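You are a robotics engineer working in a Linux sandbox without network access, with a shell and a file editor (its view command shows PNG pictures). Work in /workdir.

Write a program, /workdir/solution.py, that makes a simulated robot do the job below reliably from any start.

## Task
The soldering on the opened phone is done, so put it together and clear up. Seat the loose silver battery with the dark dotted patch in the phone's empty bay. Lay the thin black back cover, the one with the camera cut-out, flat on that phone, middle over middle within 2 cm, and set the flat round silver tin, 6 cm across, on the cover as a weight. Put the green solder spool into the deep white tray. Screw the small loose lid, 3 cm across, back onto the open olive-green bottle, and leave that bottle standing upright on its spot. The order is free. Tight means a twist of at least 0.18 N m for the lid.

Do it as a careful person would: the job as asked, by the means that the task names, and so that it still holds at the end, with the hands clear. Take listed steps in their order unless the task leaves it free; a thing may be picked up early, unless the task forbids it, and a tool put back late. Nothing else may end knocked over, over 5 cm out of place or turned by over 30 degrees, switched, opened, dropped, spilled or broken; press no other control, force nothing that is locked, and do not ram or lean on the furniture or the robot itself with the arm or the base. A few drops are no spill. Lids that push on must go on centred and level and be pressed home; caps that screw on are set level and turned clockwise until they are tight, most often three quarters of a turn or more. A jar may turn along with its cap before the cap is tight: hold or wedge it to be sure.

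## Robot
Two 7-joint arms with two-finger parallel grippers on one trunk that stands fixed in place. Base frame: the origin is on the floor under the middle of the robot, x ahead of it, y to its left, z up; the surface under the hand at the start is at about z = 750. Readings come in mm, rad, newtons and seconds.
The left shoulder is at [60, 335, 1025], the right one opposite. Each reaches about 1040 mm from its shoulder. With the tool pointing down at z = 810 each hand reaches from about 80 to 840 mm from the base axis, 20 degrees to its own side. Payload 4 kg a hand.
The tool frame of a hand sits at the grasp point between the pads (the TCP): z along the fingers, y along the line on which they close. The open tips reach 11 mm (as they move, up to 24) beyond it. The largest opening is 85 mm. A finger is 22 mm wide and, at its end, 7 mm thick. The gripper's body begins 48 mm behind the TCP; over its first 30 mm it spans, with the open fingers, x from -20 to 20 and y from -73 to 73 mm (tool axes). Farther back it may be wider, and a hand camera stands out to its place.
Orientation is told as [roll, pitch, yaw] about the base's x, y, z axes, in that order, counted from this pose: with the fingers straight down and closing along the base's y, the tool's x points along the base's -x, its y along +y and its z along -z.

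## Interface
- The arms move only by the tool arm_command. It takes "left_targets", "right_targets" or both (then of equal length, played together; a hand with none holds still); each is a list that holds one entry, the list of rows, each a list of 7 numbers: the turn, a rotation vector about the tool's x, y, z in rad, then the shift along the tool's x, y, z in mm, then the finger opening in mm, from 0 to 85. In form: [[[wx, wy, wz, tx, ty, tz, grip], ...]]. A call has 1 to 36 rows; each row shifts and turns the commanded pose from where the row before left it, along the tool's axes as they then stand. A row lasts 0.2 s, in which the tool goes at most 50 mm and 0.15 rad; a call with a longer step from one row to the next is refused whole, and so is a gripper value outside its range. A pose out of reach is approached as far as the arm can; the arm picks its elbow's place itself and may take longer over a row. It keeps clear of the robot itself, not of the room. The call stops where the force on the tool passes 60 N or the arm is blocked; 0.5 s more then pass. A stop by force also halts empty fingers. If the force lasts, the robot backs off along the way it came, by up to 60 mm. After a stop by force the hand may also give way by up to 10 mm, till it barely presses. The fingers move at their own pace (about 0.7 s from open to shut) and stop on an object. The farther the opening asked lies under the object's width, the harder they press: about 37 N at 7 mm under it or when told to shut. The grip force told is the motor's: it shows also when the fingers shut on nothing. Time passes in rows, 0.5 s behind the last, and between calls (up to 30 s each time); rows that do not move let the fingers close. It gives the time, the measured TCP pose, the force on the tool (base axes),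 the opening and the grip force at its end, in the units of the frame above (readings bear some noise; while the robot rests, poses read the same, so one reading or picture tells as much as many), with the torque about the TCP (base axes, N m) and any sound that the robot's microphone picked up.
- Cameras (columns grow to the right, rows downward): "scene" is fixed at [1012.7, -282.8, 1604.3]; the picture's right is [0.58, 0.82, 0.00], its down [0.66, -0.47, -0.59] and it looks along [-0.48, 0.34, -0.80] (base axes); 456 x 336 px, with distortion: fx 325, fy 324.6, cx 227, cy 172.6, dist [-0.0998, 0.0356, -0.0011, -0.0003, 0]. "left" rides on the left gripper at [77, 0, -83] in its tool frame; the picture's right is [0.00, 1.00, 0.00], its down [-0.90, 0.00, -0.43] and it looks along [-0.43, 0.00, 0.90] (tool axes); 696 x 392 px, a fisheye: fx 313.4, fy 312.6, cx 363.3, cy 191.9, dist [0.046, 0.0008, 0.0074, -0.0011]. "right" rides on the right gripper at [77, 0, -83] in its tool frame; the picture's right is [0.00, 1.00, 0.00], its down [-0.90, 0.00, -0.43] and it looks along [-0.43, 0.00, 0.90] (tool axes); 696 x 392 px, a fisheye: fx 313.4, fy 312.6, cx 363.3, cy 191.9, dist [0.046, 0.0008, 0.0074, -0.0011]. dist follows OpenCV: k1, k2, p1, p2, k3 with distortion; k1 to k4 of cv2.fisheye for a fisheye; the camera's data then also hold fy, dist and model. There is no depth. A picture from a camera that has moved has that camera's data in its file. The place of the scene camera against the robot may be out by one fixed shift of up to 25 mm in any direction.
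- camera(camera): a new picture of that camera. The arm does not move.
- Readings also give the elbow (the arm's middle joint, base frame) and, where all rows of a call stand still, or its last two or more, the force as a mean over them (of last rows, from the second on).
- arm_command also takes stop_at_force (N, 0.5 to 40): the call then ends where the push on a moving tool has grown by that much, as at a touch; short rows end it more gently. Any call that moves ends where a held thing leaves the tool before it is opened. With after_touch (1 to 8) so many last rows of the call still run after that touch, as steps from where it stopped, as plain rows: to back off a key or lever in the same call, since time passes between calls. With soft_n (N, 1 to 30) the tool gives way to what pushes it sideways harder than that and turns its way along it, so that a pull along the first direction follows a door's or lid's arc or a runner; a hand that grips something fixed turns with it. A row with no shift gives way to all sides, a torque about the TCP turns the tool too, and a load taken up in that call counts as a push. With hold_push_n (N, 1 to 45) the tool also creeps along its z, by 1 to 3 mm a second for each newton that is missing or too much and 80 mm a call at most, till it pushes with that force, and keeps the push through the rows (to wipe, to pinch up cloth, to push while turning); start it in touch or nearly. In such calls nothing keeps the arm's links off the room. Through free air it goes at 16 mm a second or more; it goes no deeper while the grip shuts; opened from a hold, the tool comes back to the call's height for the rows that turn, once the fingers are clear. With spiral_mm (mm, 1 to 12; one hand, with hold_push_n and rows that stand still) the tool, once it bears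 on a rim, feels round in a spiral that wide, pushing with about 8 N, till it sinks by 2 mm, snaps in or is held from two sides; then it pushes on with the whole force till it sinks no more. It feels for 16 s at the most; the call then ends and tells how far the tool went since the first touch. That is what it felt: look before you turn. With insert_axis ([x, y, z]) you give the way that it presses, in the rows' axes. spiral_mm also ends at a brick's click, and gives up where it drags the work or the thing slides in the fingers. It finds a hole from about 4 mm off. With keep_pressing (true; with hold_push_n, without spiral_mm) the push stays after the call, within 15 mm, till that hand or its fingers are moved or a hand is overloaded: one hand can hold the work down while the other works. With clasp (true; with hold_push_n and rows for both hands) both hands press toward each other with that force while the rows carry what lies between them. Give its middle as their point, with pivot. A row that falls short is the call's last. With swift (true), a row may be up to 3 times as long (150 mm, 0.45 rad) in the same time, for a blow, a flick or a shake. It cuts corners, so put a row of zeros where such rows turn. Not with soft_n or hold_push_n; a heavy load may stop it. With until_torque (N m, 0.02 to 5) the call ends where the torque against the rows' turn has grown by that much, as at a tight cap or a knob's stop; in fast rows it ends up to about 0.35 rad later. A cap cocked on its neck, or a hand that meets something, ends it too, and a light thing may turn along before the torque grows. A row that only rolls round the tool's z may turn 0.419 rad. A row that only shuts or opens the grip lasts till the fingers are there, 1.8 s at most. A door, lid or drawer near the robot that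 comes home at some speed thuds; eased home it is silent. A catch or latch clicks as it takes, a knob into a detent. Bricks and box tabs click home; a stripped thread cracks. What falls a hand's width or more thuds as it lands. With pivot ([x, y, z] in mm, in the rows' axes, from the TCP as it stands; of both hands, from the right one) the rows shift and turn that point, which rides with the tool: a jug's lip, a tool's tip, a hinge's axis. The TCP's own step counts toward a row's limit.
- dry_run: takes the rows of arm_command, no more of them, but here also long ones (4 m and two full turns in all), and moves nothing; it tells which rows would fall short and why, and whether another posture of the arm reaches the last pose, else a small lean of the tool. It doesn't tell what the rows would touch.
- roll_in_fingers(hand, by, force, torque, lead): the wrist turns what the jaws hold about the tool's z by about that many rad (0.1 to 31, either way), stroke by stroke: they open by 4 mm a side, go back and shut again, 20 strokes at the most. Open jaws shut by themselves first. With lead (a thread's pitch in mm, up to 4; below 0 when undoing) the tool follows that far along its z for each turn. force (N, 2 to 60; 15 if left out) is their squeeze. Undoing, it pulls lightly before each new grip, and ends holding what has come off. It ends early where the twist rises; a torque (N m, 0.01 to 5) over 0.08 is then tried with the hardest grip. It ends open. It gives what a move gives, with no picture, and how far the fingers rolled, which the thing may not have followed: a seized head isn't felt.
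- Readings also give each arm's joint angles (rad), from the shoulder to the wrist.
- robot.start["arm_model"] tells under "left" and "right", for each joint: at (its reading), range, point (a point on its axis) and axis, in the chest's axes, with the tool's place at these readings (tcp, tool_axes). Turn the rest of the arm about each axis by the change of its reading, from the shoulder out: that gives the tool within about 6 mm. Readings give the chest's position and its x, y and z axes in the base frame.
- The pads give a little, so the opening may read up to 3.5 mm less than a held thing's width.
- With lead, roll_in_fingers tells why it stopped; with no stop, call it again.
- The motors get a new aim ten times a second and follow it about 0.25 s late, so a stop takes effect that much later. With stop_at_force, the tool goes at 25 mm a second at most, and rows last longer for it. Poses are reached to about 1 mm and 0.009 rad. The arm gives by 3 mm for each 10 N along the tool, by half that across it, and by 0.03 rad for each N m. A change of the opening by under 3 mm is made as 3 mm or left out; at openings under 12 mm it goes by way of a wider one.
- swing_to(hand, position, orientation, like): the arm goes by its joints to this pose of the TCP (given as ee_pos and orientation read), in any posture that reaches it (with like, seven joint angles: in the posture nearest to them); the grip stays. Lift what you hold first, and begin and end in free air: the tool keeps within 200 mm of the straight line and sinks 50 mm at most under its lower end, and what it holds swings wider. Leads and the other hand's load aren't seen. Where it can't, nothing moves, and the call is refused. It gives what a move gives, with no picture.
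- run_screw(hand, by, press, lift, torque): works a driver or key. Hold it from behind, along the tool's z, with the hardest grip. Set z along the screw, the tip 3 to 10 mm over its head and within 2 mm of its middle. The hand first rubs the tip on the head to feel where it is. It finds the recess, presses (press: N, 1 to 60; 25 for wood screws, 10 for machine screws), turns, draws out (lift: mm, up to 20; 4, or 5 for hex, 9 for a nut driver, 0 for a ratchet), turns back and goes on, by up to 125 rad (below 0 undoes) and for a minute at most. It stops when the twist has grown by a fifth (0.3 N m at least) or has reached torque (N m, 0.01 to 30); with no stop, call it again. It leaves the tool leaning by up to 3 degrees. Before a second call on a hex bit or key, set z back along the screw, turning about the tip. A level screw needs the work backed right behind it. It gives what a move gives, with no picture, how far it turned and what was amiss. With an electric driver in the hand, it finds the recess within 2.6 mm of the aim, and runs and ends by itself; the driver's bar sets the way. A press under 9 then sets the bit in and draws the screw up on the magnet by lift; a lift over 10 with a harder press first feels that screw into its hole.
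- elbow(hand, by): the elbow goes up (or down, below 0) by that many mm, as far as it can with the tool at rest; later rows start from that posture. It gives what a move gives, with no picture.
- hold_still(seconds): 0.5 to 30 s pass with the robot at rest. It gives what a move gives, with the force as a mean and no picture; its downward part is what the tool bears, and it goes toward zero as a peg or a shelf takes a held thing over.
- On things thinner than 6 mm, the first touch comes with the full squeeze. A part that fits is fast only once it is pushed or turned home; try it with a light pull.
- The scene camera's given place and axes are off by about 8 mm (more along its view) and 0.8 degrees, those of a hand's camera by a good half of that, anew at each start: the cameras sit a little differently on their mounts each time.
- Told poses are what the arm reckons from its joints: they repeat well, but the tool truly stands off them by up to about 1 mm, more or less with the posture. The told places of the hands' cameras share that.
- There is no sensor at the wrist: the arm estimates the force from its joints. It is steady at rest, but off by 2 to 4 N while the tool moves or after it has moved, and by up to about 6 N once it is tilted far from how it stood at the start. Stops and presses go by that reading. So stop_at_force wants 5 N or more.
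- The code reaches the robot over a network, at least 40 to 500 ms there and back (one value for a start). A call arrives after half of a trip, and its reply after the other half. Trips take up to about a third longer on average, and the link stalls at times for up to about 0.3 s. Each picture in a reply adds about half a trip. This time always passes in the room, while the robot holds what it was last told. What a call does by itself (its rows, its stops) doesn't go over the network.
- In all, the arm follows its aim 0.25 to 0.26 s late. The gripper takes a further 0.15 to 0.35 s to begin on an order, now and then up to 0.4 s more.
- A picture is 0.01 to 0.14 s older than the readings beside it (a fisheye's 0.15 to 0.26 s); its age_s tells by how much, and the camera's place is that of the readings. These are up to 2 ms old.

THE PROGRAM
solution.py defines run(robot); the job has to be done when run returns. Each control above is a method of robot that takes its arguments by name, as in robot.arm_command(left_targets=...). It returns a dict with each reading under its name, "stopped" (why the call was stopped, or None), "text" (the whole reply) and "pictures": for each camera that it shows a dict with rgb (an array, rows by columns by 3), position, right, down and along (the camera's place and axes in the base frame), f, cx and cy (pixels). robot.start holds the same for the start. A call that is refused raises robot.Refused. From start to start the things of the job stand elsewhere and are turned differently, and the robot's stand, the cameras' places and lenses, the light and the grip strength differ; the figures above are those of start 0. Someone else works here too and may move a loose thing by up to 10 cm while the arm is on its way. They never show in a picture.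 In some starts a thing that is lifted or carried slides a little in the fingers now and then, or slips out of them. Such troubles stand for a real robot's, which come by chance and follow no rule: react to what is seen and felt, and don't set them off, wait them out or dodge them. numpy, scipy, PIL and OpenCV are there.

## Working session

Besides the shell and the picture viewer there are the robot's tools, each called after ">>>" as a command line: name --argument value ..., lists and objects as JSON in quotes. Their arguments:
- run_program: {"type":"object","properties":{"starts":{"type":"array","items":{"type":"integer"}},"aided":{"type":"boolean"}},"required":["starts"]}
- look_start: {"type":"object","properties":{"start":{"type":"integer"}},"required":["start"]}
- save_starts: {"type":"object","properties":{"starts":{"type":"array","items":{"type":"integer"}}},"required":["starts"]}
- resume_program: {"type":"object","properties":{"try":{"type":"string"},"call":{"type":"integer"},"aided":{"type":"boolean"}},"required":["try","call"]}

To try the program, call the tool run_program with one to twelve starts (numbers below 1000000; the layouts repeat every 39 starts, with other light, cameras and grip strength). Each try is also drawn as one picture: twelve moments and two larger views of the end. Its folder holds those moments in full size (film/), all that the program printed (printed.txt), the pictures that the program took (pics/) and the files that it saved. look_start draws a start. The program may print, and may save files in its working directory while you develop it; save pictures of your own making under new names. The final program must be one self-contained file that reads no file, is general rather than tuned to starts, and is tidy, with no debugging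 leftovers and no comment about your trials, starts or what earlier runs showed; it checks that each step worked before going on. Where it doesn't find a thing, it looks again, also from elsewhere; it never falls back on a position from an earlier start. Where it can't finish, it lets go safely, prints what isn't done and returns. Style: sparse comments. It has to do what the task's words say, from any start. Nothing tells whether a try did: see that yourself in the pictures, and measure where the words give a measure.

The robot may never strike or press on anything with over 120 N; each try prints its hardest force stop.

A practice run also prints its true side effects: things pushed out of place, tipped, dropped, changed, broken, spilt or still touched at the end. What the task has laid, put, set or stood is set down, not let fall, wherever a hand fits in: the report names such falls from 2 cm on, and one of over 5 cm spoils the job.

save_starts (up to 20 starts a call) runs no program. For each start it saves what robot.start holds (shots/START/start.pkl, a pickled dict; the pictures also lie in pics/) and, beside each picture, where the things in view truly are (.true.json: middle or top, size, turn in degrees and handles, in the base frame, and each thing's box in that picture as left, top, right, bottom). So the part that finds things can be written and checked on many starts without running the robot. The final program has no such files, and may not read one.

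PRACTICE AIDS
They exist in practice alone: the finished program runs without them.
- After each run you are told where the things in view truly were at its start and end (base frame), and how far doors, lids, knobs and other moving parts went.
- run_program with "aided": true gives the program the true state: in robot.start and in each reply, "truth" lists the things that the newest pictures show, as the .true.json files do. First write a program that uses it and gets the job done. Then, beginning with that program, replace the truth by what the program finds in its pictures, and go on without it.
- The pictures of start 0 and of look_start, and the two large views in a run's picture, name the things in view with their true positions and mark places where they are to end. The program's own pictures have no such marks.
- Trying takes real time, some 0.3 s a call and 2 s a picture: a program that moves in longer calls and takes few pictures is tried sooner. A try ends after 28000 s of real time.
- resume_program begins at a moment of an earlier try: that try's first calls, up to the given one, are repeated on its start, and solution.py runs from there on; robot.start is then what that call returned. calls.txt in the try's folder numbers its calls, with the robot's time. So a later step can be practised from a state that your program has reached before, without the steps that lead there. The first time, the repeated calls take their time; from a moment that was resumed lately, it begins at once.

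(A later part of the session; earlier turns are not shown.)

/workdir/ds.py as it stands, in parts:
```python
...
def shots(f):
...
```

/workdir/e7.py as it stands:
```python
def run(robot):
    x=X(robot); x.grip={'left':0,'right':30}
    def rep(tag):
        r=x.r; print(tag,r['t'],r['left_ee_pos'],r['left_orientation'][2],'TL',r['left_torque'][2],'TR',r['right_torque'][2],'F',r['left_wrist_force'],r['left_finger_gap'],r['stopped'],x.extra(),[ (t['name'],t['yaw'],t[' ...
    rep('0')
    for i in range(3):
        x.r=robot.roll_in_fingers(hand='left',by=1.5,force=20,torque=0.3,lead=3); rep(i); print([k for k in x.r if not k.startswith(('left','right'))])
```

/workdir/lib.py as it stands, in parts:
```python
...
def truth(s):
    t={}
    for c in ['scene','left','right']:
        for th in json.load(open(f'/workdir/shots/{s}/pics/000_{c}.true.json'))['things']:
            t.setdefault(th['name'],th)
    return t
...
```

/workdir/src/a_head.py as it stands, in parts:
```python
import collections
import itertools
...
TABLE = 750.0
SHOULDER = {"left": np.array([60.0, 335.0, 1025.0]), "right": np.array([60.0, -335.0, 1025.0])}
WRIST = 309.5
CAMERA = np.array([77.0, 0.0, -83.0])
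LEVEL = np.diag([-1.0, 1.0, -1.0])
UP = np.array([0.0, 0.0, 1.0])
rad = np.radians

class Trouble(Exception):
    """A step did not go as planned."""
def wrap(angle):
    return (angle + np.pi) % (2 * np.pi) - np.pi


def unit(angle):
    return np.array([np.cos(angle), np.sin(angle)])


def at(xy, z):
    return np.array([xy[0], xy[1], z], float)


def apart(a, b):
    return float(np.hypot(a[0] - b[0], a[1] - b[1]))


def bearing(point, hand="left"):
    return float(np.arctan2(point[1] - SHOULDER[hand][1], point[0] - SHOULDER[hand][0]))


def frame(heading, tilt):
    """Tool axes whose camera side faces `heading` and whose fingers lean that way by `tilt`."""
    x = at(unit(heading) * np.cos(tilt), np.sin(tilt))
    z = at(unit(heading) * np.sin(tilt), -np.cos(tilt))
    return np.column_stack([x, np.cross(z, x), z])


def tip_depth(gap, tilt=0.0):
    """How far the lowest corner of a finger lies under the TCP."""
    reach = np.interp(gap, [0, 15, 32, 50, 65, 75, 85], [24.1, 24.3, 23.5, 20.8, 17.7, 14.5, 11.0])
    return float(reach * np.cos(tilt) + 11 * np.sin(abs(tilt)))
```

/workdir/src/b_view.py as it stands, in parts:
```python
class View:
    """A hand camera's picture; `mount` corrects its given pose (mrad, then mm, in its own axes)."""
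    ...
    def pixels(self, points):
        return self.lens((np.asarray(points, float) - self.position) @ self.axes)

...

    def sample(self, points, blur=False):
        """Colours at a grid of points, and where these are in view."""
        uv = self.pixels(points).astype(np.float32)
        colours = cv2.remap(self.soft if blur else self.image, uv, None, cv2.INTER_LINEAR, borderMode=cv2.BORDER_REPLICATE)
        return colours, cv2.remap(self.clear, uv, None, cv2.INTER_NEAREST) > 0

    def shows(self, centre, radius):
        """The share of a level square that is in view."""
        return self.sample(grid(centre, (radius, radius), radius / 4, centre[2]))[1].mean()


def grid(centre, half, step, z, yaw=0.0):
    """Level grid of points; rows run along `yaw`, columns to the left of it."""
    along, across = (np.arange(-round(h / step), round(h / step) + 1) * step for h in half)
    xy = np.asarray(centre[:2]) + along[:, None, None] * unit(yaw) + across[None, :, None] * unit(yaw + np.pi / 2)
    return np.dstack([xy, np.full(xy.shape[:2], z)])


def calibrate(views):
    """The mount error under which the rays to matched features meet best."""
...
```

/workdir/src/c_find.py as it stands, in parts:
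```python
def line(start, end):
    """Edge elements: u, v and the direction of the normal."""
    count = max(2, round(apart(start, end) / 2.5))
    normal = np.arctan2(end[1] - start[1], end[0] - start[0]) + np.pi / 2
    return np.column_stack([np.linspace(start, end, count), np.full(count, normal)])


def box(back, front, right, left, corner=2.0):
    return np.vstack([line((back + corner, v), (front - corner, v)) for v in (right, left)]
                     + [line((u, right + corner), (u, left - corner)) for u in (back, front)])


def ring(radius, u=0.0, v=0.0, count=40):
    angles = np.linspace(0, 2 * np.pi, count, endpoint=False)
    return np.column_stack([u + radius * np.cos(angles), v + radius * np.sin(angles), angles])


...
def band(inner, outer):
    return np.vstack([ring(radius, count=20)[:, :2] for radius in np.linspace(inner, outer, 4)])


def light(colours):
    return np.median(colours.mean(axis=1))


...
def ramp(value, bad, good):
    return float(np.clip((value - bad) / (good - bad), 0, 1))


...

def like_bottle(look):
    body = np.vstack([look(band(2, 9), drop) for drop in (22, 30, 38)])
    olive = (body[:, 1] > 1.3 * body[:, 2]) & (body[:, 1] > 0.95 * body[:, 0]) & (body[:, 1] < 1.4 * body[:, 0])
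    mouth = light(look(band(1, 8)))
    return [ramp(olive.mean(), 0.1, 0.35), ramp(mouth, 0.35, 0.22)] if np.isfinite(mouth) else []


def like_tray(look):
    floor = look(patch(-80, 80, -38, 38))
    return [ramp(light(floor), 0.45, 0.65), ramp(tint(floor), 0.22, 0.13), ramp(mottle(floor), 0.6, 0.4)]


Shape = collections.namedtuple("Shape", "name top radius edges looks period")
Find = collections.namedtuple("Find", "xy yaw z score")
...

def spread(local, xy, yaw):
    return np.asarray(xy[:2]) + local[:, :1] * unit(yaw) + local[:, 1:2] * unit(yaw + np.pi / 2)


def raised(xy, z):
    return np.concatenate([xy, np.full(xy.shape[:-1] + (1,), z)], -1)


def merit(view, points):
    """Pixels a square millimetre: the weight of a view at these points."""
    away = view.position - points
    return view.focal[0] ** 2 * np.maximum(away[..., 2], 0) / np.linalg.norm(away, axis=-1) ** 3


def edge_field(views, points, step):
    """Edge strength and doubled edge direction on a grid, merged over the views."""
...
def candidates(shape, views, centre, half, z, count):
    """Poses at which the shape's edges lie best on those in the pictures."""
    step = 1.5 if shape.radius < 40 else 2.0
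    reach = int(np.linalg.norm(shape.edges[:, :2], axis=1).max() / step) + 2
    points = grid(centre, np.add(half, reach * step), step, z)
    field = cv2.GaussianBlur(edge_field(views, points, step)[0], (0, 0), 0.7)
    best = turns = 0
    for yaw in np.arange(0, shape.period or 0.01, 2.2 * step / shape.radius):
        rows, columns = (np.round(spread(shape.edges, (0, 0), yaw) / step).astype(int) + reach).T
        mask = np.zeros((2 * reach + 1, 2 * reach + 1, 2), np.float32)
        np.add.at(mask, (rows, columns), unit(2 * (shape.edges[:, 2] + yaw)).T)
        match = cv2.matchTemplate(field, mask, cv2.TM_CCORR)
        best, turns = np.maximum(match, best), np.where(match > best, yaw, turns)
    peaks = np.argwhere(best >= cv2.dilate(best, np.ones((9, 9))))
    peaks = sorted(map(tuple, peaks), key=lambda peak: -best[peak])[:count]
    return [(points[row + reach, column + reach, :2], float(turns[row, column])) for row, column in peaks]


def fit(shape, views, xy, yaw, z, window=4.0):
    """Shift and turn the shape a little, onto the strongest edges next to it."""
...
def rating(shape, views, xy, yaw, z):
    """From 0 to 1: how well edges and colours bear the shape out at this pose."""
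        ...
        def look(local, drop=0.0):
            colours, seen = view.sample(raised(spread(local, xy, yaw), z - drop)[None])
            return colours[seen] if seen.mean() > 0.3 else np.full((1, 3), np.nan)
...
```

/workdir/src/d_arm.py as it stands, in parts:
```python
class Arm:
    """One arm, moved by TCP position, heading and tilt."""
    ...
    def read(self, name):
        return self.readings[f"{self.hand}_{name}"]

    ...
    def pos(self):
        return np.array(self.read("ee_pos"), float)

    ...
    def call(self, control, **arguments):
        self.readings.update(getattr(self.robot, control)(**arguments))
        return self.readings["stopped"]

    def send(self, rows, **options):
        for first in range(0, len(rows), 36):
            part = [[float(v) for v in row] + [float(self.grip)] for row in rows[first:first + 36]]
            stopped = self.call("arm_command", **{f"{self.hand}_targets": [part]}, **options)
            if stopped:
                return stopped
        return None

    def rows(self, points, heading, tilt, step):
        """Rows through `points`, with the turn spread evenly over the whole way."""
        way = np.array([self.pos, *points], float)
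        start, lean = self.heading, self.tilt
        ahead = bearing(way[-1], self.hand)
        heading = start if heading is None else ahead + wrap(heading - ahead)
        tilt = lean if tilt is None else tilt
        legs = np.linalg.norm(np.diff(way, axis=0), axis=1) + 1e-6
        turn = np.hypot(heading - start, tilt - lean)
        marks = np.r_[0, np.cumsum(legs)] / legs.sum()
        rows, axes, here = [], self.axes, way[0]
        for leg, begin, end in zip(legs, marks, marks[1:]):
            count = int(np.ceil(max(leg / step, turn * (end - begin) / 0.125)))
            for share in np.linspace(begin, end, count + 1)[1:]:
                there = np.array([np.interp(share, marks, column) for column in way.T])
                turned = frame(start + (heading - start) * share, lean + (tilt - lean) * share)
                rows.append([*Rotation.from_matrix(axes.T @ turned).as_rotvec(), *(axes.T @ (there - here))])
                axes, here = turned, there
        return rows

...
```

```bash
cd /workdir; python - <<'E'
s=open('src/d_arm.py').read()
a=s.index("    def rows(self"); 
s=s[:a]+'''    def poses(self, points, heading, tilt, step):
        """Positions, headings and tilts through `points`, the turn spread evenly over the whole way."""
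        way = np.array([self.pos, *points], float)
        start, lean = self.heading, self.tilt
        ahead = bearing(way[-1], self.hand)
        turn = 0.0 if heading is None else ahead + wrap(heading - ahead) - start
        tip = 0.0 if tilt is None else tilt - lean
        legs = np.linalg.norm(np.diff(way, axis=0), axis=1) + 1e-6
        marks = np.r_[0, np.cumsum(legs)] / legs.sum()
        for leg, begin, end in zip(legs, marks, marks[1:]):
            count = int(np.ceil(max(leg / step, np.hypot(turn, tip) * (end - begin) / 0.125)))
            for share in np.linspace(begin, end, count + 1)[1:]:
                point = np.array([np.interp(share, marks, column) for column in way.T])
                yield point, start + turn * share, lean + tip * share

    def rows(self, points, heading=None, tilt=None, step=45.0):
        rows, here, axes = [], self.pos, self.axes
        for there, *angles in self.poses(points, heading, tilt, step):
            turned = frame(*angles)
            rows.append([*Rotation.from_matrix(axes.T @ turned).as_rotvec(), *(axes.T @ (there - here))])
            here, axes = there, turned
        return rows

    def go(self, *points, heading=None, tilt=None, grip=None, step=45.0, settle=False, **options):
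        if grip is not None:
            self.grip = grip
        stopped = self.send(self.rows(points, heading, tilt, step) + [STILL] * (2 if settle else 0), **options)
        if stopped or np.linalg.norm(self.pos - points[-1]) > 25:
            raise Trouble(f"the {self.hand} arm did not get there ({stopped or 'out of reach'})")

    def swing(self, point, heading, tilt):
        """Go there by the joints, ending with the elbow straight above the arm."""
        side, ahead = 1 if self.hand == "right" else -1, bearing(point, self.hand)
        spin = wrap(heading - ahead)
        like = [side * ahead, 0.5, 0.0, 1.7, 0.0, 1.04 - tilt * np.cos(spin), side * spin]
        turn = Rotation.from_matrix(frame(heading, tilt) @ LEVEL).as_euler("xyz")
        stopped = self.call("swing_to", hand=self.hand, position=[float(v) for v in point],
                            orientation=[float(v) for v in turn], like=[float(v) for v in like])
        if stopped:
            raise Trouble(f"the {self.hand} arm did not get there ({stopped})")

    def set_grip(self, grip):
        self.grip = grip
        self.send([STILL])

    def touch(self, xy, level, heading=None, tilt=None):
        """Sink gently to a touch that is expected with the TCP at `level`; gives the height of the touch."""
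        first = None
        for _ in range(3):
            rows = self.rows([at(xy, min(level + 5, self.pos[2]))], heading, tilt, 4.0)
            rows += [[0, 0, 0, *(self.axes.T @ UP * -1.5)]] * 13
            if not self.send(rows, stop_at_force=6):
                level = self.pos[2] - 6
                continue
            if self.pos[2] < level + 3 or (first and abs(self.pos[2] - first) < 2):
                return self.pos[2]
            first = self.pos[2]
            self.go(self.pos + 4 * UP)
        raise Trouble("no firm touch was felt")
'''
open('src/d_arm.py','w').write(s)
s=open('src/a_head.py').read().replace("rad = np.radians","STILL = [0.0] * 6\nrad = np.radians")
open('src/a_head.py','w').write(s)

s=open('src/b_view.py').read()
s=s.replace('''    def sample(self''','''    def hide(self, points):
        """Leave out the pixels that a held thing with these corners covers."""
        cv2.fillConvexPoly(self.clear, cv2.convexHull(self.pixels(points).astype(np.int32)), 0)

    def sample(self''')
open('src/b_view.py','w').write(s)

s=open('src/c_find.py').read()
a=s.index("Shape = coll"); b=s.index("def spread")
s=s[:a]+'''Shape = collections.namedtuple("Shape", "name top height radius period enough looks edges")
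Find = collections.namedtuple("Find", "xy yaw z score")
BATTERY = Shape("battery", TABLE + 6, 4, 55, 2 * np.pi, 0.8, like_battery,
                np.vstack([box(-44.5, 44.5, -32.5, 32.5), box(-37.6, -2, -26.2, 24)]))
PHONE = Shape("phone", TABLE + 9, 7, 88, 2 * np.pi, 0.8, like_phone,
              np.vstack([box(-79.4, 79.3, -36, 36, 8), box(65, 76, -28.3, -11.6, 1), line((-72.6, -28), (-72.6, -12))]))
COVER = Shape("cover", TABLE + 17, 4, 88, 2 * np.pi, 0.7, like_cover,
              np.vstack([box(-80.5, 80.5, -37, 37, 8), ring(14.5, -55, -19), box(62, 72, -27, 23)]))
LID = Shape("lid", TABLE + 12.5, 10.5, 16, 0, 0.86, like_lid, ring(15.8))
TIN = Shape("tin", TABLE + 14, 14, 30, 0, 0.68, like_tin, np.vstack([ring(27), ring(30)]))
SPOOL = Shape("spool", TABLE + 28, 26, 25, 0, 0.65, like_spool, np.vstack([ring(7.5), ring(25)]))
BOTTLE = Shape("bottle", TABLE + 83, 83, 26, 0, 0.6, like_bottle, ring(13))
CAPPED = Shape("bottle", TABLE + 86, 86, 26, 0, 0.6, like_capped, ring(15.8))
TRAY = Shape("tray", TABLE + 32, 32, 120, np.pi, 0.7, like_tray, box(-104, 104, -59, 59, 10))


'''+s[b:]
a=s.index("def like_bottle"); b=s.index("def like_tray")
s=s[:a]+'''def olive(colours):
    red, green, blue = colours.T
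    return np.mean((green > 1.3 * blue) & (green > 0.95 * red) & (green < 1.4 * red))


def like_bottle(look):
    body = np.vstack([look(band(2, 9), drop) for drop in (22, 30, 38)])
    return [ramp(olive(body), 0.1, 0.35), ramp(light(look(band(1, 8))), 0.35, 0.22)]


def like_capped(look):
    top = look(band(2, 12))
    return [ramp(olive(look(band(19, 24), 30)), 0.05, 0.2), ramp(light(top), 0.15, 0.25), ramp(olive(top), 0.4, 0.2)]


'''+s[b:]
open('src/c_find.py','w').write(s)
E
cat > src/e_job.py <<'E'


# Finger openings in mm; spare: the tips' height over the table; lean: the least tilt, in degrees.
Grasp = collections.namedtuple("Grasp", "width wide shut spare lean")
Hold = collections.namedtuple("Hold", "shape origin heading tilt depth")
GRASPS = {"battery": Grasp(65, 75, 56, -0.4, 0), "cover": Grasp(74, 84, 70, 0.2, 0), "lid": Grasp(31.5, 48, 0, 2, 0),
          "tin": Grasp(60, 78, 45, 1.5, 20), "spool": Grasp(50, 68, 35, 3, 20), "bottle": Grasp(51.5, 85, 30, 20, 50)}
# The point looked at, heading, tilt and distance.
SURVEY = [((510, 220), -140, 15, 290), ((450, -10), -45, 3, 280), ((760, -120), -35, 32, 330),
          ((850, 80), -15, 42, 330), ((790, 280), 0, 30, 330), ((540, 140), 65, 22, 290)]
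HIGH = TABLE + 145
CARRY = TABLE + 44
BAY = 18.7


def viewpoint(xy, heading, tilt, distance):
    axes = frame(heading, tilt)
    return at(xy, TABLE) - axes @ (np.array([-0.33, 0, 0.944]) * distance + CAMERA)


def overreach(point, heading, tilt):
    """How awkward a pose is for the left arm; over 100 it is at or past the arm's limits."""
    stretch = np.linalg.norm(point - frame(heading, tilt)[:, 2] * WRIST - SHOULDER["left"])
    spin = np.degrees(abs(wrap(heading - bearing(point))))
    return 5 * max(stretch - 700, 310 - stretch, 0) + 10 * max(spin - 152, 0)


def hand_balls(point, heading, tilt, gap):
    """Centres and radii of balls that wrap the hand."""
    balls = [(0, 0, -85, 42), (0, 0, -135, 45), (*CAMERA, 22)]
    for side in (-1, 1):
        balls += [(0, side * (gap / 2 + 3), 6, 12), (0, side * (gap / 2 + 8), -22, 17), (0, side * 50, -58, 24)]
    balls = np.array(balls)
    return point + balls[:, :3] @ frame(heading, tilt).T, balls[:, 3]


class Job:
    def __init__(self, robot):
        self.robot = robot
        readings = dict(robot.start)
        self.left, self.right = Arm(robot, "left", readings), Arm(robot, "right", readings)
        self.mount, self.white = np.zeros(6), np.ones(3)
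        self.shots, self.overview, self.known = [], [], {}
        self.hold = self.rim = self.home = None
        self.bottle, self.blocked = BOTTLE, []

    # Looking

    def snap(self, keep=False):
        shot = self.robot.camera(camera="left")["pictures"]["left"], self.left.gap
        if keep:
            self.shots.append(shot)
        return View(*shot, self.mount, self.white)

    def recalibrate(self):
        self.mount = calibrate([View(*shot) for shot in self.shots])
        return [View(*shot, self.mount, self.white) for shot in self.shots]

    def survey(self, offset=0.0):
        views = []
        for xy, heading, tilt, distance in SURVEY:
            heading, tilt = rad(heading + offset), rad(tilt)
            self.fly(viewpoint(xy, heading, tilt, distance), heading, tilt, 85)
            views.append(self.snap(keep=not self.overview))
        return views

    def prepare(self):
        self.right.go(self.right.pos + [0, 60, 20], grip=30)
        self.park_right()
        xy, heading, tilt, distance = SURVEY[0]
        self.left.swing(viewpoint(xy, rad(heading), rad(tilt), distance) + 60 * UP, rad(heading), rad(tilt))
        table = [view.sample(grid((860, 120), (90, 200), 5, TABLE)) for view in self.survey()]
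        self.white = np.median(np.concatenate([colours[seen] for colours, seen in table]), axis=0)
        self.overview = self.recalibrate()
        for shape in (BOTTLE, TRAY, SPOOL, PHONE, BATTERY, COVER, TIN, LID):
            self.spot(shape, self.overview)

    def spot(self, shape, views, *area, rises=(0,)):
        """Note and give the thing's pose if these views show it clearly."""
        for rise in rises:
            find = locate(shape, views, *area, z=shape.top + rise)[0]
            if find.score >= shape.enough:
                self.known[shape.name] = find
                return find
        return None

    def look_round(self, xy):
        views = []
        for side in (-0.5, 0.5):
            heading = bearing(xy) + side
            tilt = min(rad(np.arange(5, 65, 5)),
                       key=lambda t: overreach(viewpoint(xy, heading, t, 300), heading, t) + 20 * abs(t - 0.35))
            self.fly(viewpoint(xy, heading, tilt, 300), heading, tilt, 85)
            views.append(self.snap())
        return views

    def where(self, shape):
        """The thing's last known pose; if there is none, it is looked for anew."""
        return self.known.get(shape.name) or self.search(shape)

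    def search(self, shape, near=None):
        self.known.pop(shape.name, None)
        rises = (0, -10, 6) if shape is COVER else (0, 6, 13)
        find = near is not None and self.spot(shape, self.look_round(near), near, (170, 170), rises=rises)
        for offset in (20, -20):
            find = find or self.spot(shape, self.survey(offset), rises=rises)
        if not find:
            raise Trouble(f"the {shape.name} was not found")
        return find

    def confirm(self, shape, view, xy, z, half=14):
        """The thing's pose if the view shows it close to `xy` with its top at `z`."""
        return self.spot(shape, [view], xy, (half, half), rises=(z - shape.top,))

    def visit(self, shape, pose_for, gap, keep=False):
        """Bring the open hand over the thing, following it if it has been moved."""
        thing = self.where(shape)
        for _ in range(4):
            point, heading, tilt = pose_for(thing)
            self.fly(point - 70 * frame(heading, tilt)[:, 2], heading, tilt, gap)
            seen = self.confirm(shape, self.snap(keep), thing.xy, thing.z)
            if seen and abs(wrap(seen.yaw - thing.yaw)) < 0.2:
                return seen, wrap(heading + seen.yaw - thing.yaw), tilt
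            thing = seen or self.search(shape, thing.xy)
        raise Trouble(f"the {shape.name} could not be made out from close by")

    # Choosing poses and ways

    def posts(self, but):
        """Upright cylinders (x, y, radius, top) that the hand has to keep off."""
        posts = [(0, 0, 0, 0)]
        if "bottle" in self.known and but.name != "bottle":
            posts += [(*self.known["bottle"].xy, 26, TABLE + 66), (*self.known["bottle"].xy, 16, TABLE + 88)]
        if "tray" in self.known:
            tray = self.known["tray"]
            posts += [(*xy, 3, tray.z) for xy in spread(TRAY.edges[::3], tray.xy, tray.yaw)]
        return np.array(posts)

    def strain(self, shape, point, heading, tilt, bottom=np.inf):
        """The cost of a pose: reach, and nearness of the hand and of a load with its underside at `bottom`."""
        posts = self.posts(shape)
        centres, radii = hand_balls(point, heading, tilt, GRASPS[shape.name].wide)
        level = np.maximum(np.linalg.norm(centres[:, None, :2] - posts[:, :2], axis=2) - posts[:, 2], 0)
        room = (np.hypot(level, np.maximum(centres[:, 2:] - posts[:, 3], 0)) - radii[:, None]).min()
        for x, y, radius, _ in posts[posts[:, 3] > bottom - 5]:
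            room = min(room, apart(point, (x, y)) - radius - shape.radius - 8)
        return overreach(point, heading, tilt) + 8 * max(14 - room, 0)

    def clutter(self, shape, xy, headings):
        """For each heading, how unlike the free ground the places of the fingers look."""
        wide = GRASPS[shape.name].wide
        around = band(wide / 2 + 2, wide / 2 + 24)
        points = raised(around + xy, TABLE + 4)
        odd = np.ones(len(points))
        for view in sorted(self.overview, key=lambda v: -merit(v, points[0]) * v.shows(at(xy, TABLE), wide))[:2]:
            colours, seen = view.sample(points[None])
            change = np.sqrt(colours[0]) - np.median(np.sqrt(colours[0]), axis=0)
            odd = np.minimum(odd, np.where(seen[0], 0.5 * abs(change.mean(axis=1)) + 2 * np.ptp(change, axis=1), 1))
        weights = np.sin(np.arctan2(around[:, 1], around[:, 0]) - np.array(headings)[:, None]) ** 10
        return 300 * (weights @ odd) / weights.sum(axis=1)

    def free_heading(self, shape, point, tilt, picking=False):
        """Cost and heading of the best way to face a round thing."""
        headings = bearing(point) + rad(np.arange(-130, 131, 10))
        costs = np.array([self.strain(shape, point, h, tilt) + 12 * abs(h - bearing(point)) for h in headings])
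        if picking:
            costs += self.clutter(shape, point[:2], headings)
            for xy, heading in self.blocked:
                costs += 80 * (apart(xy, point) < 20) * np.cos(headings - heading) ** 8
        return costs.min(), headings[costs.argmin()]

    def grasp_pose(self, shape, thing, goal, yaw=None):
        """The pose for taking the thing that also allows setting it down at `goal`, turned to `yaw`."""
        grasp, options = GRASPS[shape.name], []
        for tilt in rad(np.arange(grasp.lean, 71, 4)):
            rise = grasp.spare + tip_depth(grasp.width, tilt)
            here, there = at(thing.xy, thing.z - shape.height + rise), goal + rise * UP
            if shape.period:
                for heading, lean in itertools.product((thing.yaw, thing.yaw + np.pi), (tilt, -tilt)):
                    end = heading + yaw - thing.yaw
                    cost = self.strain(shape, here, heading, lean) + self.strain(shape, there, end, lean)
                    turn = abs(wrap(heading - bearing(here)) - wrap(end - bearing(there)))
                    options.append((cost + 3 * turn + 300 * tilt, here, heading, lean))
            else:
                cost, heading = self.free_heading(shape, here, tilt, picking=True)
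                options.append((cost + self.free_heading(shape, there, tilt)[0] + 100 * tilt, here, heading, tilt))
        return min(options, key=lambda option: option[0])[1:]

    def route(self, goal, heading, bottom):
        """Points to carry the load through: straight, round the bottle or over it."""
        arm, shape = self.left, self.hold.shape
        routes = [[goal], [at(arm.pos, goal[2] + 60), goal + 60 * UP, goal]]
        if "bottle" in self.known:
            for radius, angle in itertools.product((110, 150), rad(np.arange(0, 360, 30))):
                via = self.known["bottle"].xy + radius * unit(angle)
                if via[0] < max(arm.pos[0], goal[0]):
                    routes.append([at(via, goal[2]), goal])

        def cost(points):
            worst = max(self.strain(shape, point, *angles, bottom + point[2] - goal[2])
                        for point, *angles in arm.poses(points, heading, None, 20))
            return worst + 0.3 * np.linalg.norm(np.diff([arm.pos, *points], axis=0), axis=1).sum()

        return min(routes, key=cost)

    # Moving

    def park_right(self):
        self.right.swing([730, -190, 1240], rad(12), rad(62))

    def fly(self, point, heading, tilt, gap):
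        """Take the empty left hand to a pose, above everything on the table."""
        arm = self.left
        if apart(arm.pos, point) > 30 or abs(wrap(heading - arm.heading)) + abs(tilt - arm.tilt) > 0.3:
            if arm.pos[2] < HIGH - 10:
                arm.go(at(arm.pos, HIGH))
            above = at(point, max(point[2], HIGH))
            try:
                arm.go(above, heading=heading, tilt=tilt, grip=gap)
            except Trouble:
                arm.swing(above + 40 * UP, heading, tilt)
        arm.go(point, heading=heading, tilt=tilt, grip=gap, settle=True)

    def holding(self):
        return self.hold is not None and abs(self.left.gap - GRASPS[self.hold.shape.name].width) < 3.5

    def check_hold(self):
        if not self.holding():
            raise Trouble(f"the {self.hold.shape.name} is not in the fingers")

    def pick(self, shape, goal, yaw=None):
        arm, grasp = self.left, GRASPS[shape.name]
        thing, heading, tilt = self.visit(shape, lambda t: self.grasp_pose(shape, t, goal, yaw), grasp.wide)
        ground = thing.z - shape.height
        if grasp.spare > 10:
            point = at(thing.xy, ground + grasp.spare + tip_depth(grasp.width, tilt))
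            arm.go(point, heading=heading, tilt=tilt, step=5, stop_at_force=8)
        else:
            depth = tip_depth(grasp.wide, tilt)
            arm.go(at(thing.xy, thing.z + depth + 8), heading=heading, tilt=tilt, step=20)
            felt = arm.touch(thing.xy, ground + depth, heading, tilt) - depth
            if felt > ground + max(3.2, shape.height / 2):
                self.blocked.append((thing.xy, heading))
                raise Trouble(f"something is in the way beside the {shape.name}")
            felt = max(felt, ground - 2.5)
            arm.go(at(thing.xy, felt + grasp.spare + tip_depth(grasp.width, tilt)))
        self.hold = Hold(shape, thing, heading, tilt, arm.pos[2] - thing.z)
        arm.set_grip(grasp.shut)
        self.check_hold()

    def level_for(self, bottom):
        """The TCP's height with the load's underside at `bottom`."""
        return bottom + self.hold.shape.height + self.hold.depth

    def carry(self, xy, heading, bottom=CARRY):
        arm, level = self.left, self.level_for(bottom)
        arm.go(at(arm.pos, level), step=15)
        self.check_hold()
        arm.go(*self.route(at(xy, level), heading, bottom), heading=heading, tilt=self.hold.tilt, step=30, settle=True)
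        self.check_hold()

    def in_hand(self, view):
        """The load's pose as the view shows it; its pixels are then hidden."""
        arm, shape = self.left, self.hold.shape
        finds = locate(shape, [view], arm.pos, (12, 12), arm.pos[2] - self.hold.depth, 4)
        if finds[0].score < 0.5:
            raise Trouble(f"the {shape.name} does not sit well in the fingers")
        outline = spread(shape.edges + np.pad(2 * unit(shape.edges[:, 2]).T, ((0, 0), (0, 1))), *finds[0][:2])
        view.hide(np.vstack([raised(outline, finds[0].z - drop) for drop in (0, shape.height)]))
        return finds[0]

    def aim(self, load, xy, yaw=None):
        """The TCP's place and heading that bring the load to `xy` and `yaw`."""
        turn = 0.0 if yaw is None else wrap(yaw - load.yaw)
        return spread((self.left.pos[:2] - load.xy)[None], xy, turn)[0], self.left.heading + turn

    def set_down(self, xy, heading, ground):
        """Lower the load till it rests, open and draw back; gives the height of the tips at the touch."""
        arm, (shape, _, _, tilt, _) = self.left, self.hold
        grasp = GRASPS[shape.name]
        arm.go(at(xy, min(arm.pos[2], self.level_for(ground + 30))), heading=heading, tilt=tilt, step=20)
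        tips = arm.touch(xy, self.level_for(ground), heading, tilt) - tip_depth(grasp.width, tilt)
        self.check_hold()
        self.known[shape.name] = Find(np.array(xy[:2]), self.hold.origin.yaw + heading - self.hold.heading,
                                      ground + shape.height, 1.0)
        self.hold = None
        arm.set_grip(min(grasp.width + 8, grasp.wide))
        self.draw_back(grasp.wide)
        return tips

    def draw_back(self, gap):
        arm = self.left
        arm.go(arm.pos + 14 * UP, arm.pos - 70 * arm.axes[:, 2], step=20)
        arm.go(arm.pos, grip=gap, settle=True)

    def let_go(self):
        """After trouble: put the load back, free both hands and find what was lost."""
        arm, hold = self.left, self.hold
        if self.holding():
            try:
                self.carry(hold.origin.xy, hold.heading)
                self.set_down(hold.origin.xy, hold.heading, hold.origin.z - hold.shape.height)
                return
            except Trouble:
                if self.holding():
                    arm.touch(arm.pos, self.level_for(TABLE + 2))
        self.hold = None
        arm.set_grip(min(85, max(arm.gap + 10, GRASPS[hold.shape.name].wide if hold else 0)))
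        if arm.pos[2] < HIGH:
            self.draw_back(85)
        self.release_bottle()
        if hold:
            self.search(hold.shape, arm.pos[:2])

    # The steps

    def stow_spool(self):
        arm, tray = self.left, self.where(TRAY)
        self.pick(SPOOL, at(tray.xy, TABLE + 3))
        for _ in range(3):
            heading = self.free_heading(SPOOL, at(tray.xy, self.level_for(TABLE + 3)), self.hold.tilt)[1]
            self.carry(tray.xy - 70 * unit(heading), heading)
            view = self.snap()
            view.hide(raised(ring(29)[:, :2] + arm.pos[:2], arm.pos[2] - self.hold.depth))
            seen = self.spot(TRAY, [view], tray.xy, (120, 120))
            if not seen:
                self.known.pop("tray")
                raise Trouble("the tray is not where it was")
            tray, moved = seen, apart(seen.xy, tray.xy)
            if moved < 15:
                break
        self.carry(tray.xy, heading)
        self.set_down(tray.xy, heading, TABLE + 3)
        if not self.confirm(SPOOL, self.snap(), tray.xy, SPOOL.top + 1, 25):
            raise Trouble("the spool does not stand in the tray")

    def inspect_phone(self):
        def pose_for(phone):
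            heading = min((phone.yaw, phone.yaw + np.pi), key=lambda h: abs(wrap(h - bearing(phone.xy))))
            return at(phone.xy, phone.z), heading, 0.0

        phone = self.visit(PHONE, pose_for, 85, keep=True)[0]
        return self.confirm(PHONE, self.recalibrate()[-1], phone.xy, phone.z) or phone

    def lay_on_phone(self, shape, phone, along):
        """Take a flat thing and lay it on the phone, in line with it and `along` from its middle."""
        goal = phone.xy + along * unit(phone.yaw)
        self.pick(shape, at(goal, phone.z), phone.yaw)
        self.carry(goal, self.hold.heading + phone.yaw - self.hold.origin.yaw)
        view = self.snap()
        load = self.in_hand(view)
        if shape is BATTERY and rating(PHONE, [view], *fit(PHONE, [view], *phone[:3], 2.0), phone.z) < 0.35:
            raise Trouble("the phone is not where it was")
        return self.set_down(*self.aim(load, goal, phone.yaw), phone.z)

    def press_battery(self, battery, bay, yaw):
        """Press on the battery, draw it to the bay and rub it home; gives the height of its top."""
        arm, depth = self.left, tip_depth(20)
        arm.go(at(battery.xy, battery.z + depth + 14), tilt=0.0, grip=20)
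        level = arm.touch(battery.xy, battery.z + depth) - 4
        star = [bay + 4 * unit(yaw + angle) * out for angle in rad([0, 90, 180, 270]) for out in (1, 0)]
        arm.send(arm.rows([at(battery.xy, level), at(bay, level)], arm.heading + wrap(yaw - battery.yaw), step=2)
                 + [[0, 0, 0, *(arm.axes.T @ at(move, 0) / 2)] for move in np.diff([bay, *star], axis=0) for _ in "ab"])
        arm.go(at(bay, level + 20))
        top = arm.touch(bay, battery.z + depth - 2) - depth
        self.draw_back(85)
        return top

    def seat_battery(self):
        phone = self.inspect_phone()
        if self.rim is None or apart(self.where(BATTERY).xy, phone.xy) > 50:
            self.rim = min(self.lay_on_phone(BATTERY, phone, BAY), phone.z + 2)
        top = np.inf
        for _ in range(5):
            view = self.snap()
            phone = self.confirm(PHONE, view, phone.xy, phone.z) or phone
            bay = phone.xy + BAY * unit(phone.yaw)
            battery = self.confirm(BATTERY, view, bay, phone.z, 30)
            if not battery:
                self.search(BATTERY, bay)
                raise Trouble("the battery is not at the bay")
            if top < self.rim + 1 and apart(battery.xy, bay) < 2 and abs(wrap(battery.yaw - phone.yaw)) < 0.04:
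                return
            top = self.press_battery(battery, bay, phone.yaw)
        raise Trouble("the battery does not sink into the bay")

    def lay_cover(self):
        phone = self.known["phone"]
        self.lay_on_phone(COVER, phone, 0)
        cover = self.confirm(COVER, self.snap(), phone.xy, phone.z + COVER.height, 25)
        if not cover or apart(cover.xy, phone.xy) > 8 or abs(wrap(cover.yaw - phone.yaw)) > 0.15:
            raise Trouble("the cover is not squarely on the phone")

    def weigh_cover(self):
        cover = self.known["cover"]
        self.pick(TIN, at(cover.xy, cover.z))
        heading = self.free_heading(TIN, at(cover.xy, self.level_for(cover.z)), self.hold.tilt)[1]
        self.carry(cover.xy, heading)
        self.set_down(cover.xy, heading, cover.z)
        if not self.confirm(TIN, self.snap(), cover.xy, cover.z + TIN.height):
            raise Trouble("the tin is not on the cover")

    def work_spot(self):
        """The plainest patch of the table that both hands reach well."""
        views, points = self.look_round((630, 220)), grid((630, 220), (170, 140), 2, TABLE + 1)
        field, weights = edge_field(views, points, 2)
        busy = np.where(weights > 0.01, np.linalg.norm(field, axis=2) ** 2, 1).astype(np.float32)
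        disc = cv2.getStructuringElement(cv2.MORPH_ELLIPSE, (45, 45)).astype(np.float32)
        cost = cv2.filter2D(busy, -1, disc / disc.sum()) + 0.0001 * np.linalg.norm(points[..., :2] - (640, 210), axis=2)
        cost[~self.workable(points)] = np.inf
        return points[np.unravel_index(cost.argmin(), cost.shape)][:2]

    @staticmethod
    def workable(xy):
        reach = np.linalg.norm(xy[..., :2] - SHOULDER["left"][:2], axis=-1)
        return (reach > 470) & (reach < 680) & (xy[..., 1] > 140) & (xy[..., 1] < 300)

    def move_bottle(self, xy, ground, heading=None):
        self.pick(self.bottle, at(xy, ground))
        self.home = self.home or self.hold.origin
        if heading is None:
            heading = self.free_heading(self.bottle, at(xy, self.level_for(ground)), self.hold.tilt)[1]
        self.carry(xy, heading, CARRY - 4)
        self.set_down(xy, heading, ground)
        if not self.confirm(self.bottle, self.snap(), xy, ground + self.bottle.height):
            raise Trouble("the bottle does not stand where it was set")

    def over_bottle(self):
        """The bottle's top as seen from straight above."""
        def pose_for(top):
            heading = bearing(top.xy, "right") + rad(25)
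            return at(top.xy - 45 * unit(heading), top.z - 20), heading, 0.0

        return self.visit(self.bottle, pose_for, 50)[0]

    def fetch_bottle(self):
        if not (self.workable(self.where(BOTTLE).xy) and self.workable(self.over_bottle().xy)):
            self.move_bottle(self.work_spot(), TABLE + 1)

    def start_lid(self):
        """Set the lid on the neck and give it most of its turn."""
        arm, mouth = self.left, self.over_bottle()
        self.pick(LID, at(mouth.xy, mouth.z))
        heading = bearing(mouth.xy) + rad(150)
        self.carry(mouth.xy - 25 * unit(heading), heading, mouth.z + 14)
        view = self.snap()
        load = self.in_hand(view)
        seen = self.confirm(BOTTLE, view, mouth.xy, mouth.z)
        if not seen:
            raise Trouble("the bottle is not where it was")
        xy = self.aim(load, (mouth.xy + seen.xy) / 2)[0]
        arm.go(at(xy, arm.pos[2]), heading=heading, tilt=0.0)
        arm.touch(xy, self.level_for(mouth.z - 2), heading, 0.0)
        self.check_hold()
        arm.send([STILL] * 3 + [[0, 0, 0.167, 0, 0, 0]] * 24, hold_push_n=18)
        self.hold = None
        arm.set_grip(50)
        arm.go(arm.pos + 25 * UP, step=15)
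        self.draw_back(50)
        self.bottle = CAPPED
        if not self.confirm(CAPPED, self.snap(), mouth.xy, mouth.z + 4):
            self.bottle = BOTTLE
            raise Trouble("the lid is not on the bottle")

    def steady_bottle(self, xy):
        heading, tilt = bearing(xy, "right"), rad(72)
        axis = frame(heading, tilt)[:, 2]
        point = at(xy, TABLE + 45) - 7 * axis
        self.right.swing(point - 100 * axis + 130 * UP, heading, tilt)
        self.right.go(point - 70 * axis, heading=heading, tilt=tilt, grip=85)
        self.right.go(point, heading=heading, tilt=tilt, step=15)
        self.right.set_grip(30)
        if abs(self.right.gap - GRASPS["bottle"].width) > 4:
            raise Trouble("the right hand did not get hold of the bottle")

    def release_bottle(self):
        arm = self.right
        if arm.pos[2] < HIGH + 100:
            arm.set_grip(85)
            back = arm.pos - 75 * arm.axes[:, 2]
            arm.go(back, back + 130 * UP, step=25)
            arm.grip = 30
            self.park_right()

    def tighten_lid(self):
        arm = self.left
        self.steady_bottle(self.over_bottle().xy)
        top = self.confirm(CAPPED, self.snap(), self.known["bottle"].xy, self.known["bottle"].z)
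        if not top:
            raise Trouble("the lid is not on the bottle")
        level = top.z - 8 + tip_depth(32)
        arm.go(at(top.xy, level + 18), step=20)
        arm.go(at(top.xy, level), step=3, stop_at_force=8)
        for _ in range(6):
            arm.call("roll_in_fingers", hand="left", by=1.5, force=20, torque=0.3, lead=3)
            if "torque asked for" in arm.readings["text"] and abs(arm.readings["fingers rolled"]) < 0.2:
                break
        else:
            raise Trouble("the lid does not come tight")
        arm.set_grip(50)
        self.draw_back(50)
        self.release_bottle()

    def return_bottle(self):
        if self.home and apart(self.where(self.bottle).xy, self.home.xy) > 12:
            self.move_bottle(self.home.xy, self.home.z - BOTTLE.height)

    def attempt(self, step):
        for _ in range(4):
            try:
                step()
                return True
            except (Trouble, self.robot.Refused) as trouble:
                print(f"{step.__name__}: {trouble}")
                with contextlib.suppress(Trouble, self.robot.Refused):
                    self.let_go()
        return False

    def chain(self, *steps):
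        """Do steps that build on each other; gives what is left undone."""
        for index, (step, _) in enumerate(steps):
            if not self.attempt(step):
                return [aim for _, aim in steps[index:]]
        return []


def run(robot):
    job = Job(robot)
    if not job.attempt(job.prepare):
        print("Nothing is done: the table could not be surveyed.")
        return
    undone = job.chain((job.stow_spool, "spool into the tray"))
    undone += job.chain((job.seat_battery, "battery into its bay"), (job.lay_cover, "cover onto the phone"),
                        (job.weigh_cover, "tin onto the cover"))
    undone += job.chain((job.fetch_bottle, "bottle within reach"), (job.start_lid, "lid onto the bottle"),
                        (job.tighten_lid, "lid tight"))
    undone += job.chain((job.return_bottle, "bottle back on its spot"))
    with contextlib.suppress(Trouble, robot.Refused):
        job.left.go(at(job.left.pos, HIGH + 30))
    print("Not done: " + "; ".join(undone) if undone else "All done.")
E
sed -i 's/^import collections/import collections\nimport contextlib/' src/a_head.py
cat > src/dev.py <<'E'


import pickle as _pk, traceback as _tb, sys as _sys
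_real_run = run
_NAMES={'battery':'phone battery','phone':'opened phone','cover':'back cover','lid':'lid','tin':'alcohol pad tin','spool':'solder spool','bottle':'flux bottle','tray':'white tray'}
_TRACE=[]
def _note(*a): _TRACE.append(' '.join(str(x) for x in a))
class Spy:
    def __init__(s,rb): s.rb=rb; s.start=rb.start; s.Refused=rb.Refused; s.log=[('start',{},rb.start)]; s.truth={}; s.t=0; s.upd(rb.start)
    def upd(s,r):
        s.t=r.get('t',s.t)
        for t in r.get('truth',[]):
            if not (t['name']=='lid' and t['centre'][2]>855): s.truth[t['name']]=t
    def __getattr__(s,n):
        f=getattr(s.rb,n)
        def g(**k):
            r=f(**k); s.log.append((n,k,r)); s.upd(r)
            fr=_sys._getframe(1); names=[]
            while fr:
                if fr.f_code.co_name not in('call','send','g','attempt','chain','run','<module>','_spot','_in'): names.append(fr.f_code.co_name)
                fr=fr.f_back
                if len(names)>3: break
            if n=='camera': _note(len(s.log)-1,'  pic',names[1:3])
            else:
                h=k.get('hand') or ('left' if 'left_targets' in k else 'right')
                _note(len(s.log)-1,'t%.0f'%s.t,h[0],'<'.join(names[:3]),r[h+'_ee_pos'],'F',r[h+'_wrist_force'],'g',r[h+'_finger_gap'],'q',np.round(r[h+'_joint angles'],1).tolist() if n!='arm_command' else '',(r['stopped'] or '')[:70],r.get('fingers rolled',''))
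            return r
        return g
_SPY=[None]
_locate=locate
def locate(shape,views,*a,**k):
    F=_locate(shape,views,*a,**k); f=F[0]; t=_SPY[0].truth.get(_NAMES[shape.name]); e=''
    if t: c=t.get('top',t.get('centre')); e='err %s %.1f ztrue %s tilt %s'%(np.round(f.xy-c[:2],1),np.degrees(wrap(f.yaw-rad(t.get('yaw',0)))) if shape.period else 0,t.get('foot_top_z'),t.get('tilt'))
    _note('     LOC',shape.name,len(views),'%.2f'%f.score,np.round(f.xy,1),'%.1f z%.1f'%(np.degrees(f.yaw),f.z),e,'LOW' if f.score<shape.enough+.05 else '')
    return F
_Job=Job
class Job(_Job):
    def __init__(s,rb): super().__init__(rb); _SPY.append(s)
    def attempt(s,step): _note('=====',step.__name__); return super().attempt(step)
    def let_go(s): _note('!!!!! let_go',_sys.exc_info()[1]); return super().let_go()
def run(robot):
    rb=_SPY[0]=Spy(robot)
    try: _real_run(rb)
    except Exception: _tb.print_exc()
    print('t',rb.t)
    _pk.dump(rb.log,open('log.pkl','wb')); open('trace.txt','w').write('\n'.join(_TRACE))
    j=_SPY[-1]; _pk.dump((j.mount,j.white),open('cal.pkl','wb'))
E
cat > mk.sh <<'E'
cd /workdir/src; cat a_head.py b_view.py c_find.py d_arm.py e_job.py > ../final.py; if [ "$1" = final ]; then cp ../final.py ../solution.py; else cat ../final.py dev.py > ../solution.py; fi; python -c "compile(open('/workdir/solution.py').read(),'s','exec')"; wc -l ../final.py
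E
sh mk.sh
```

```text
1026 ../final.py
```

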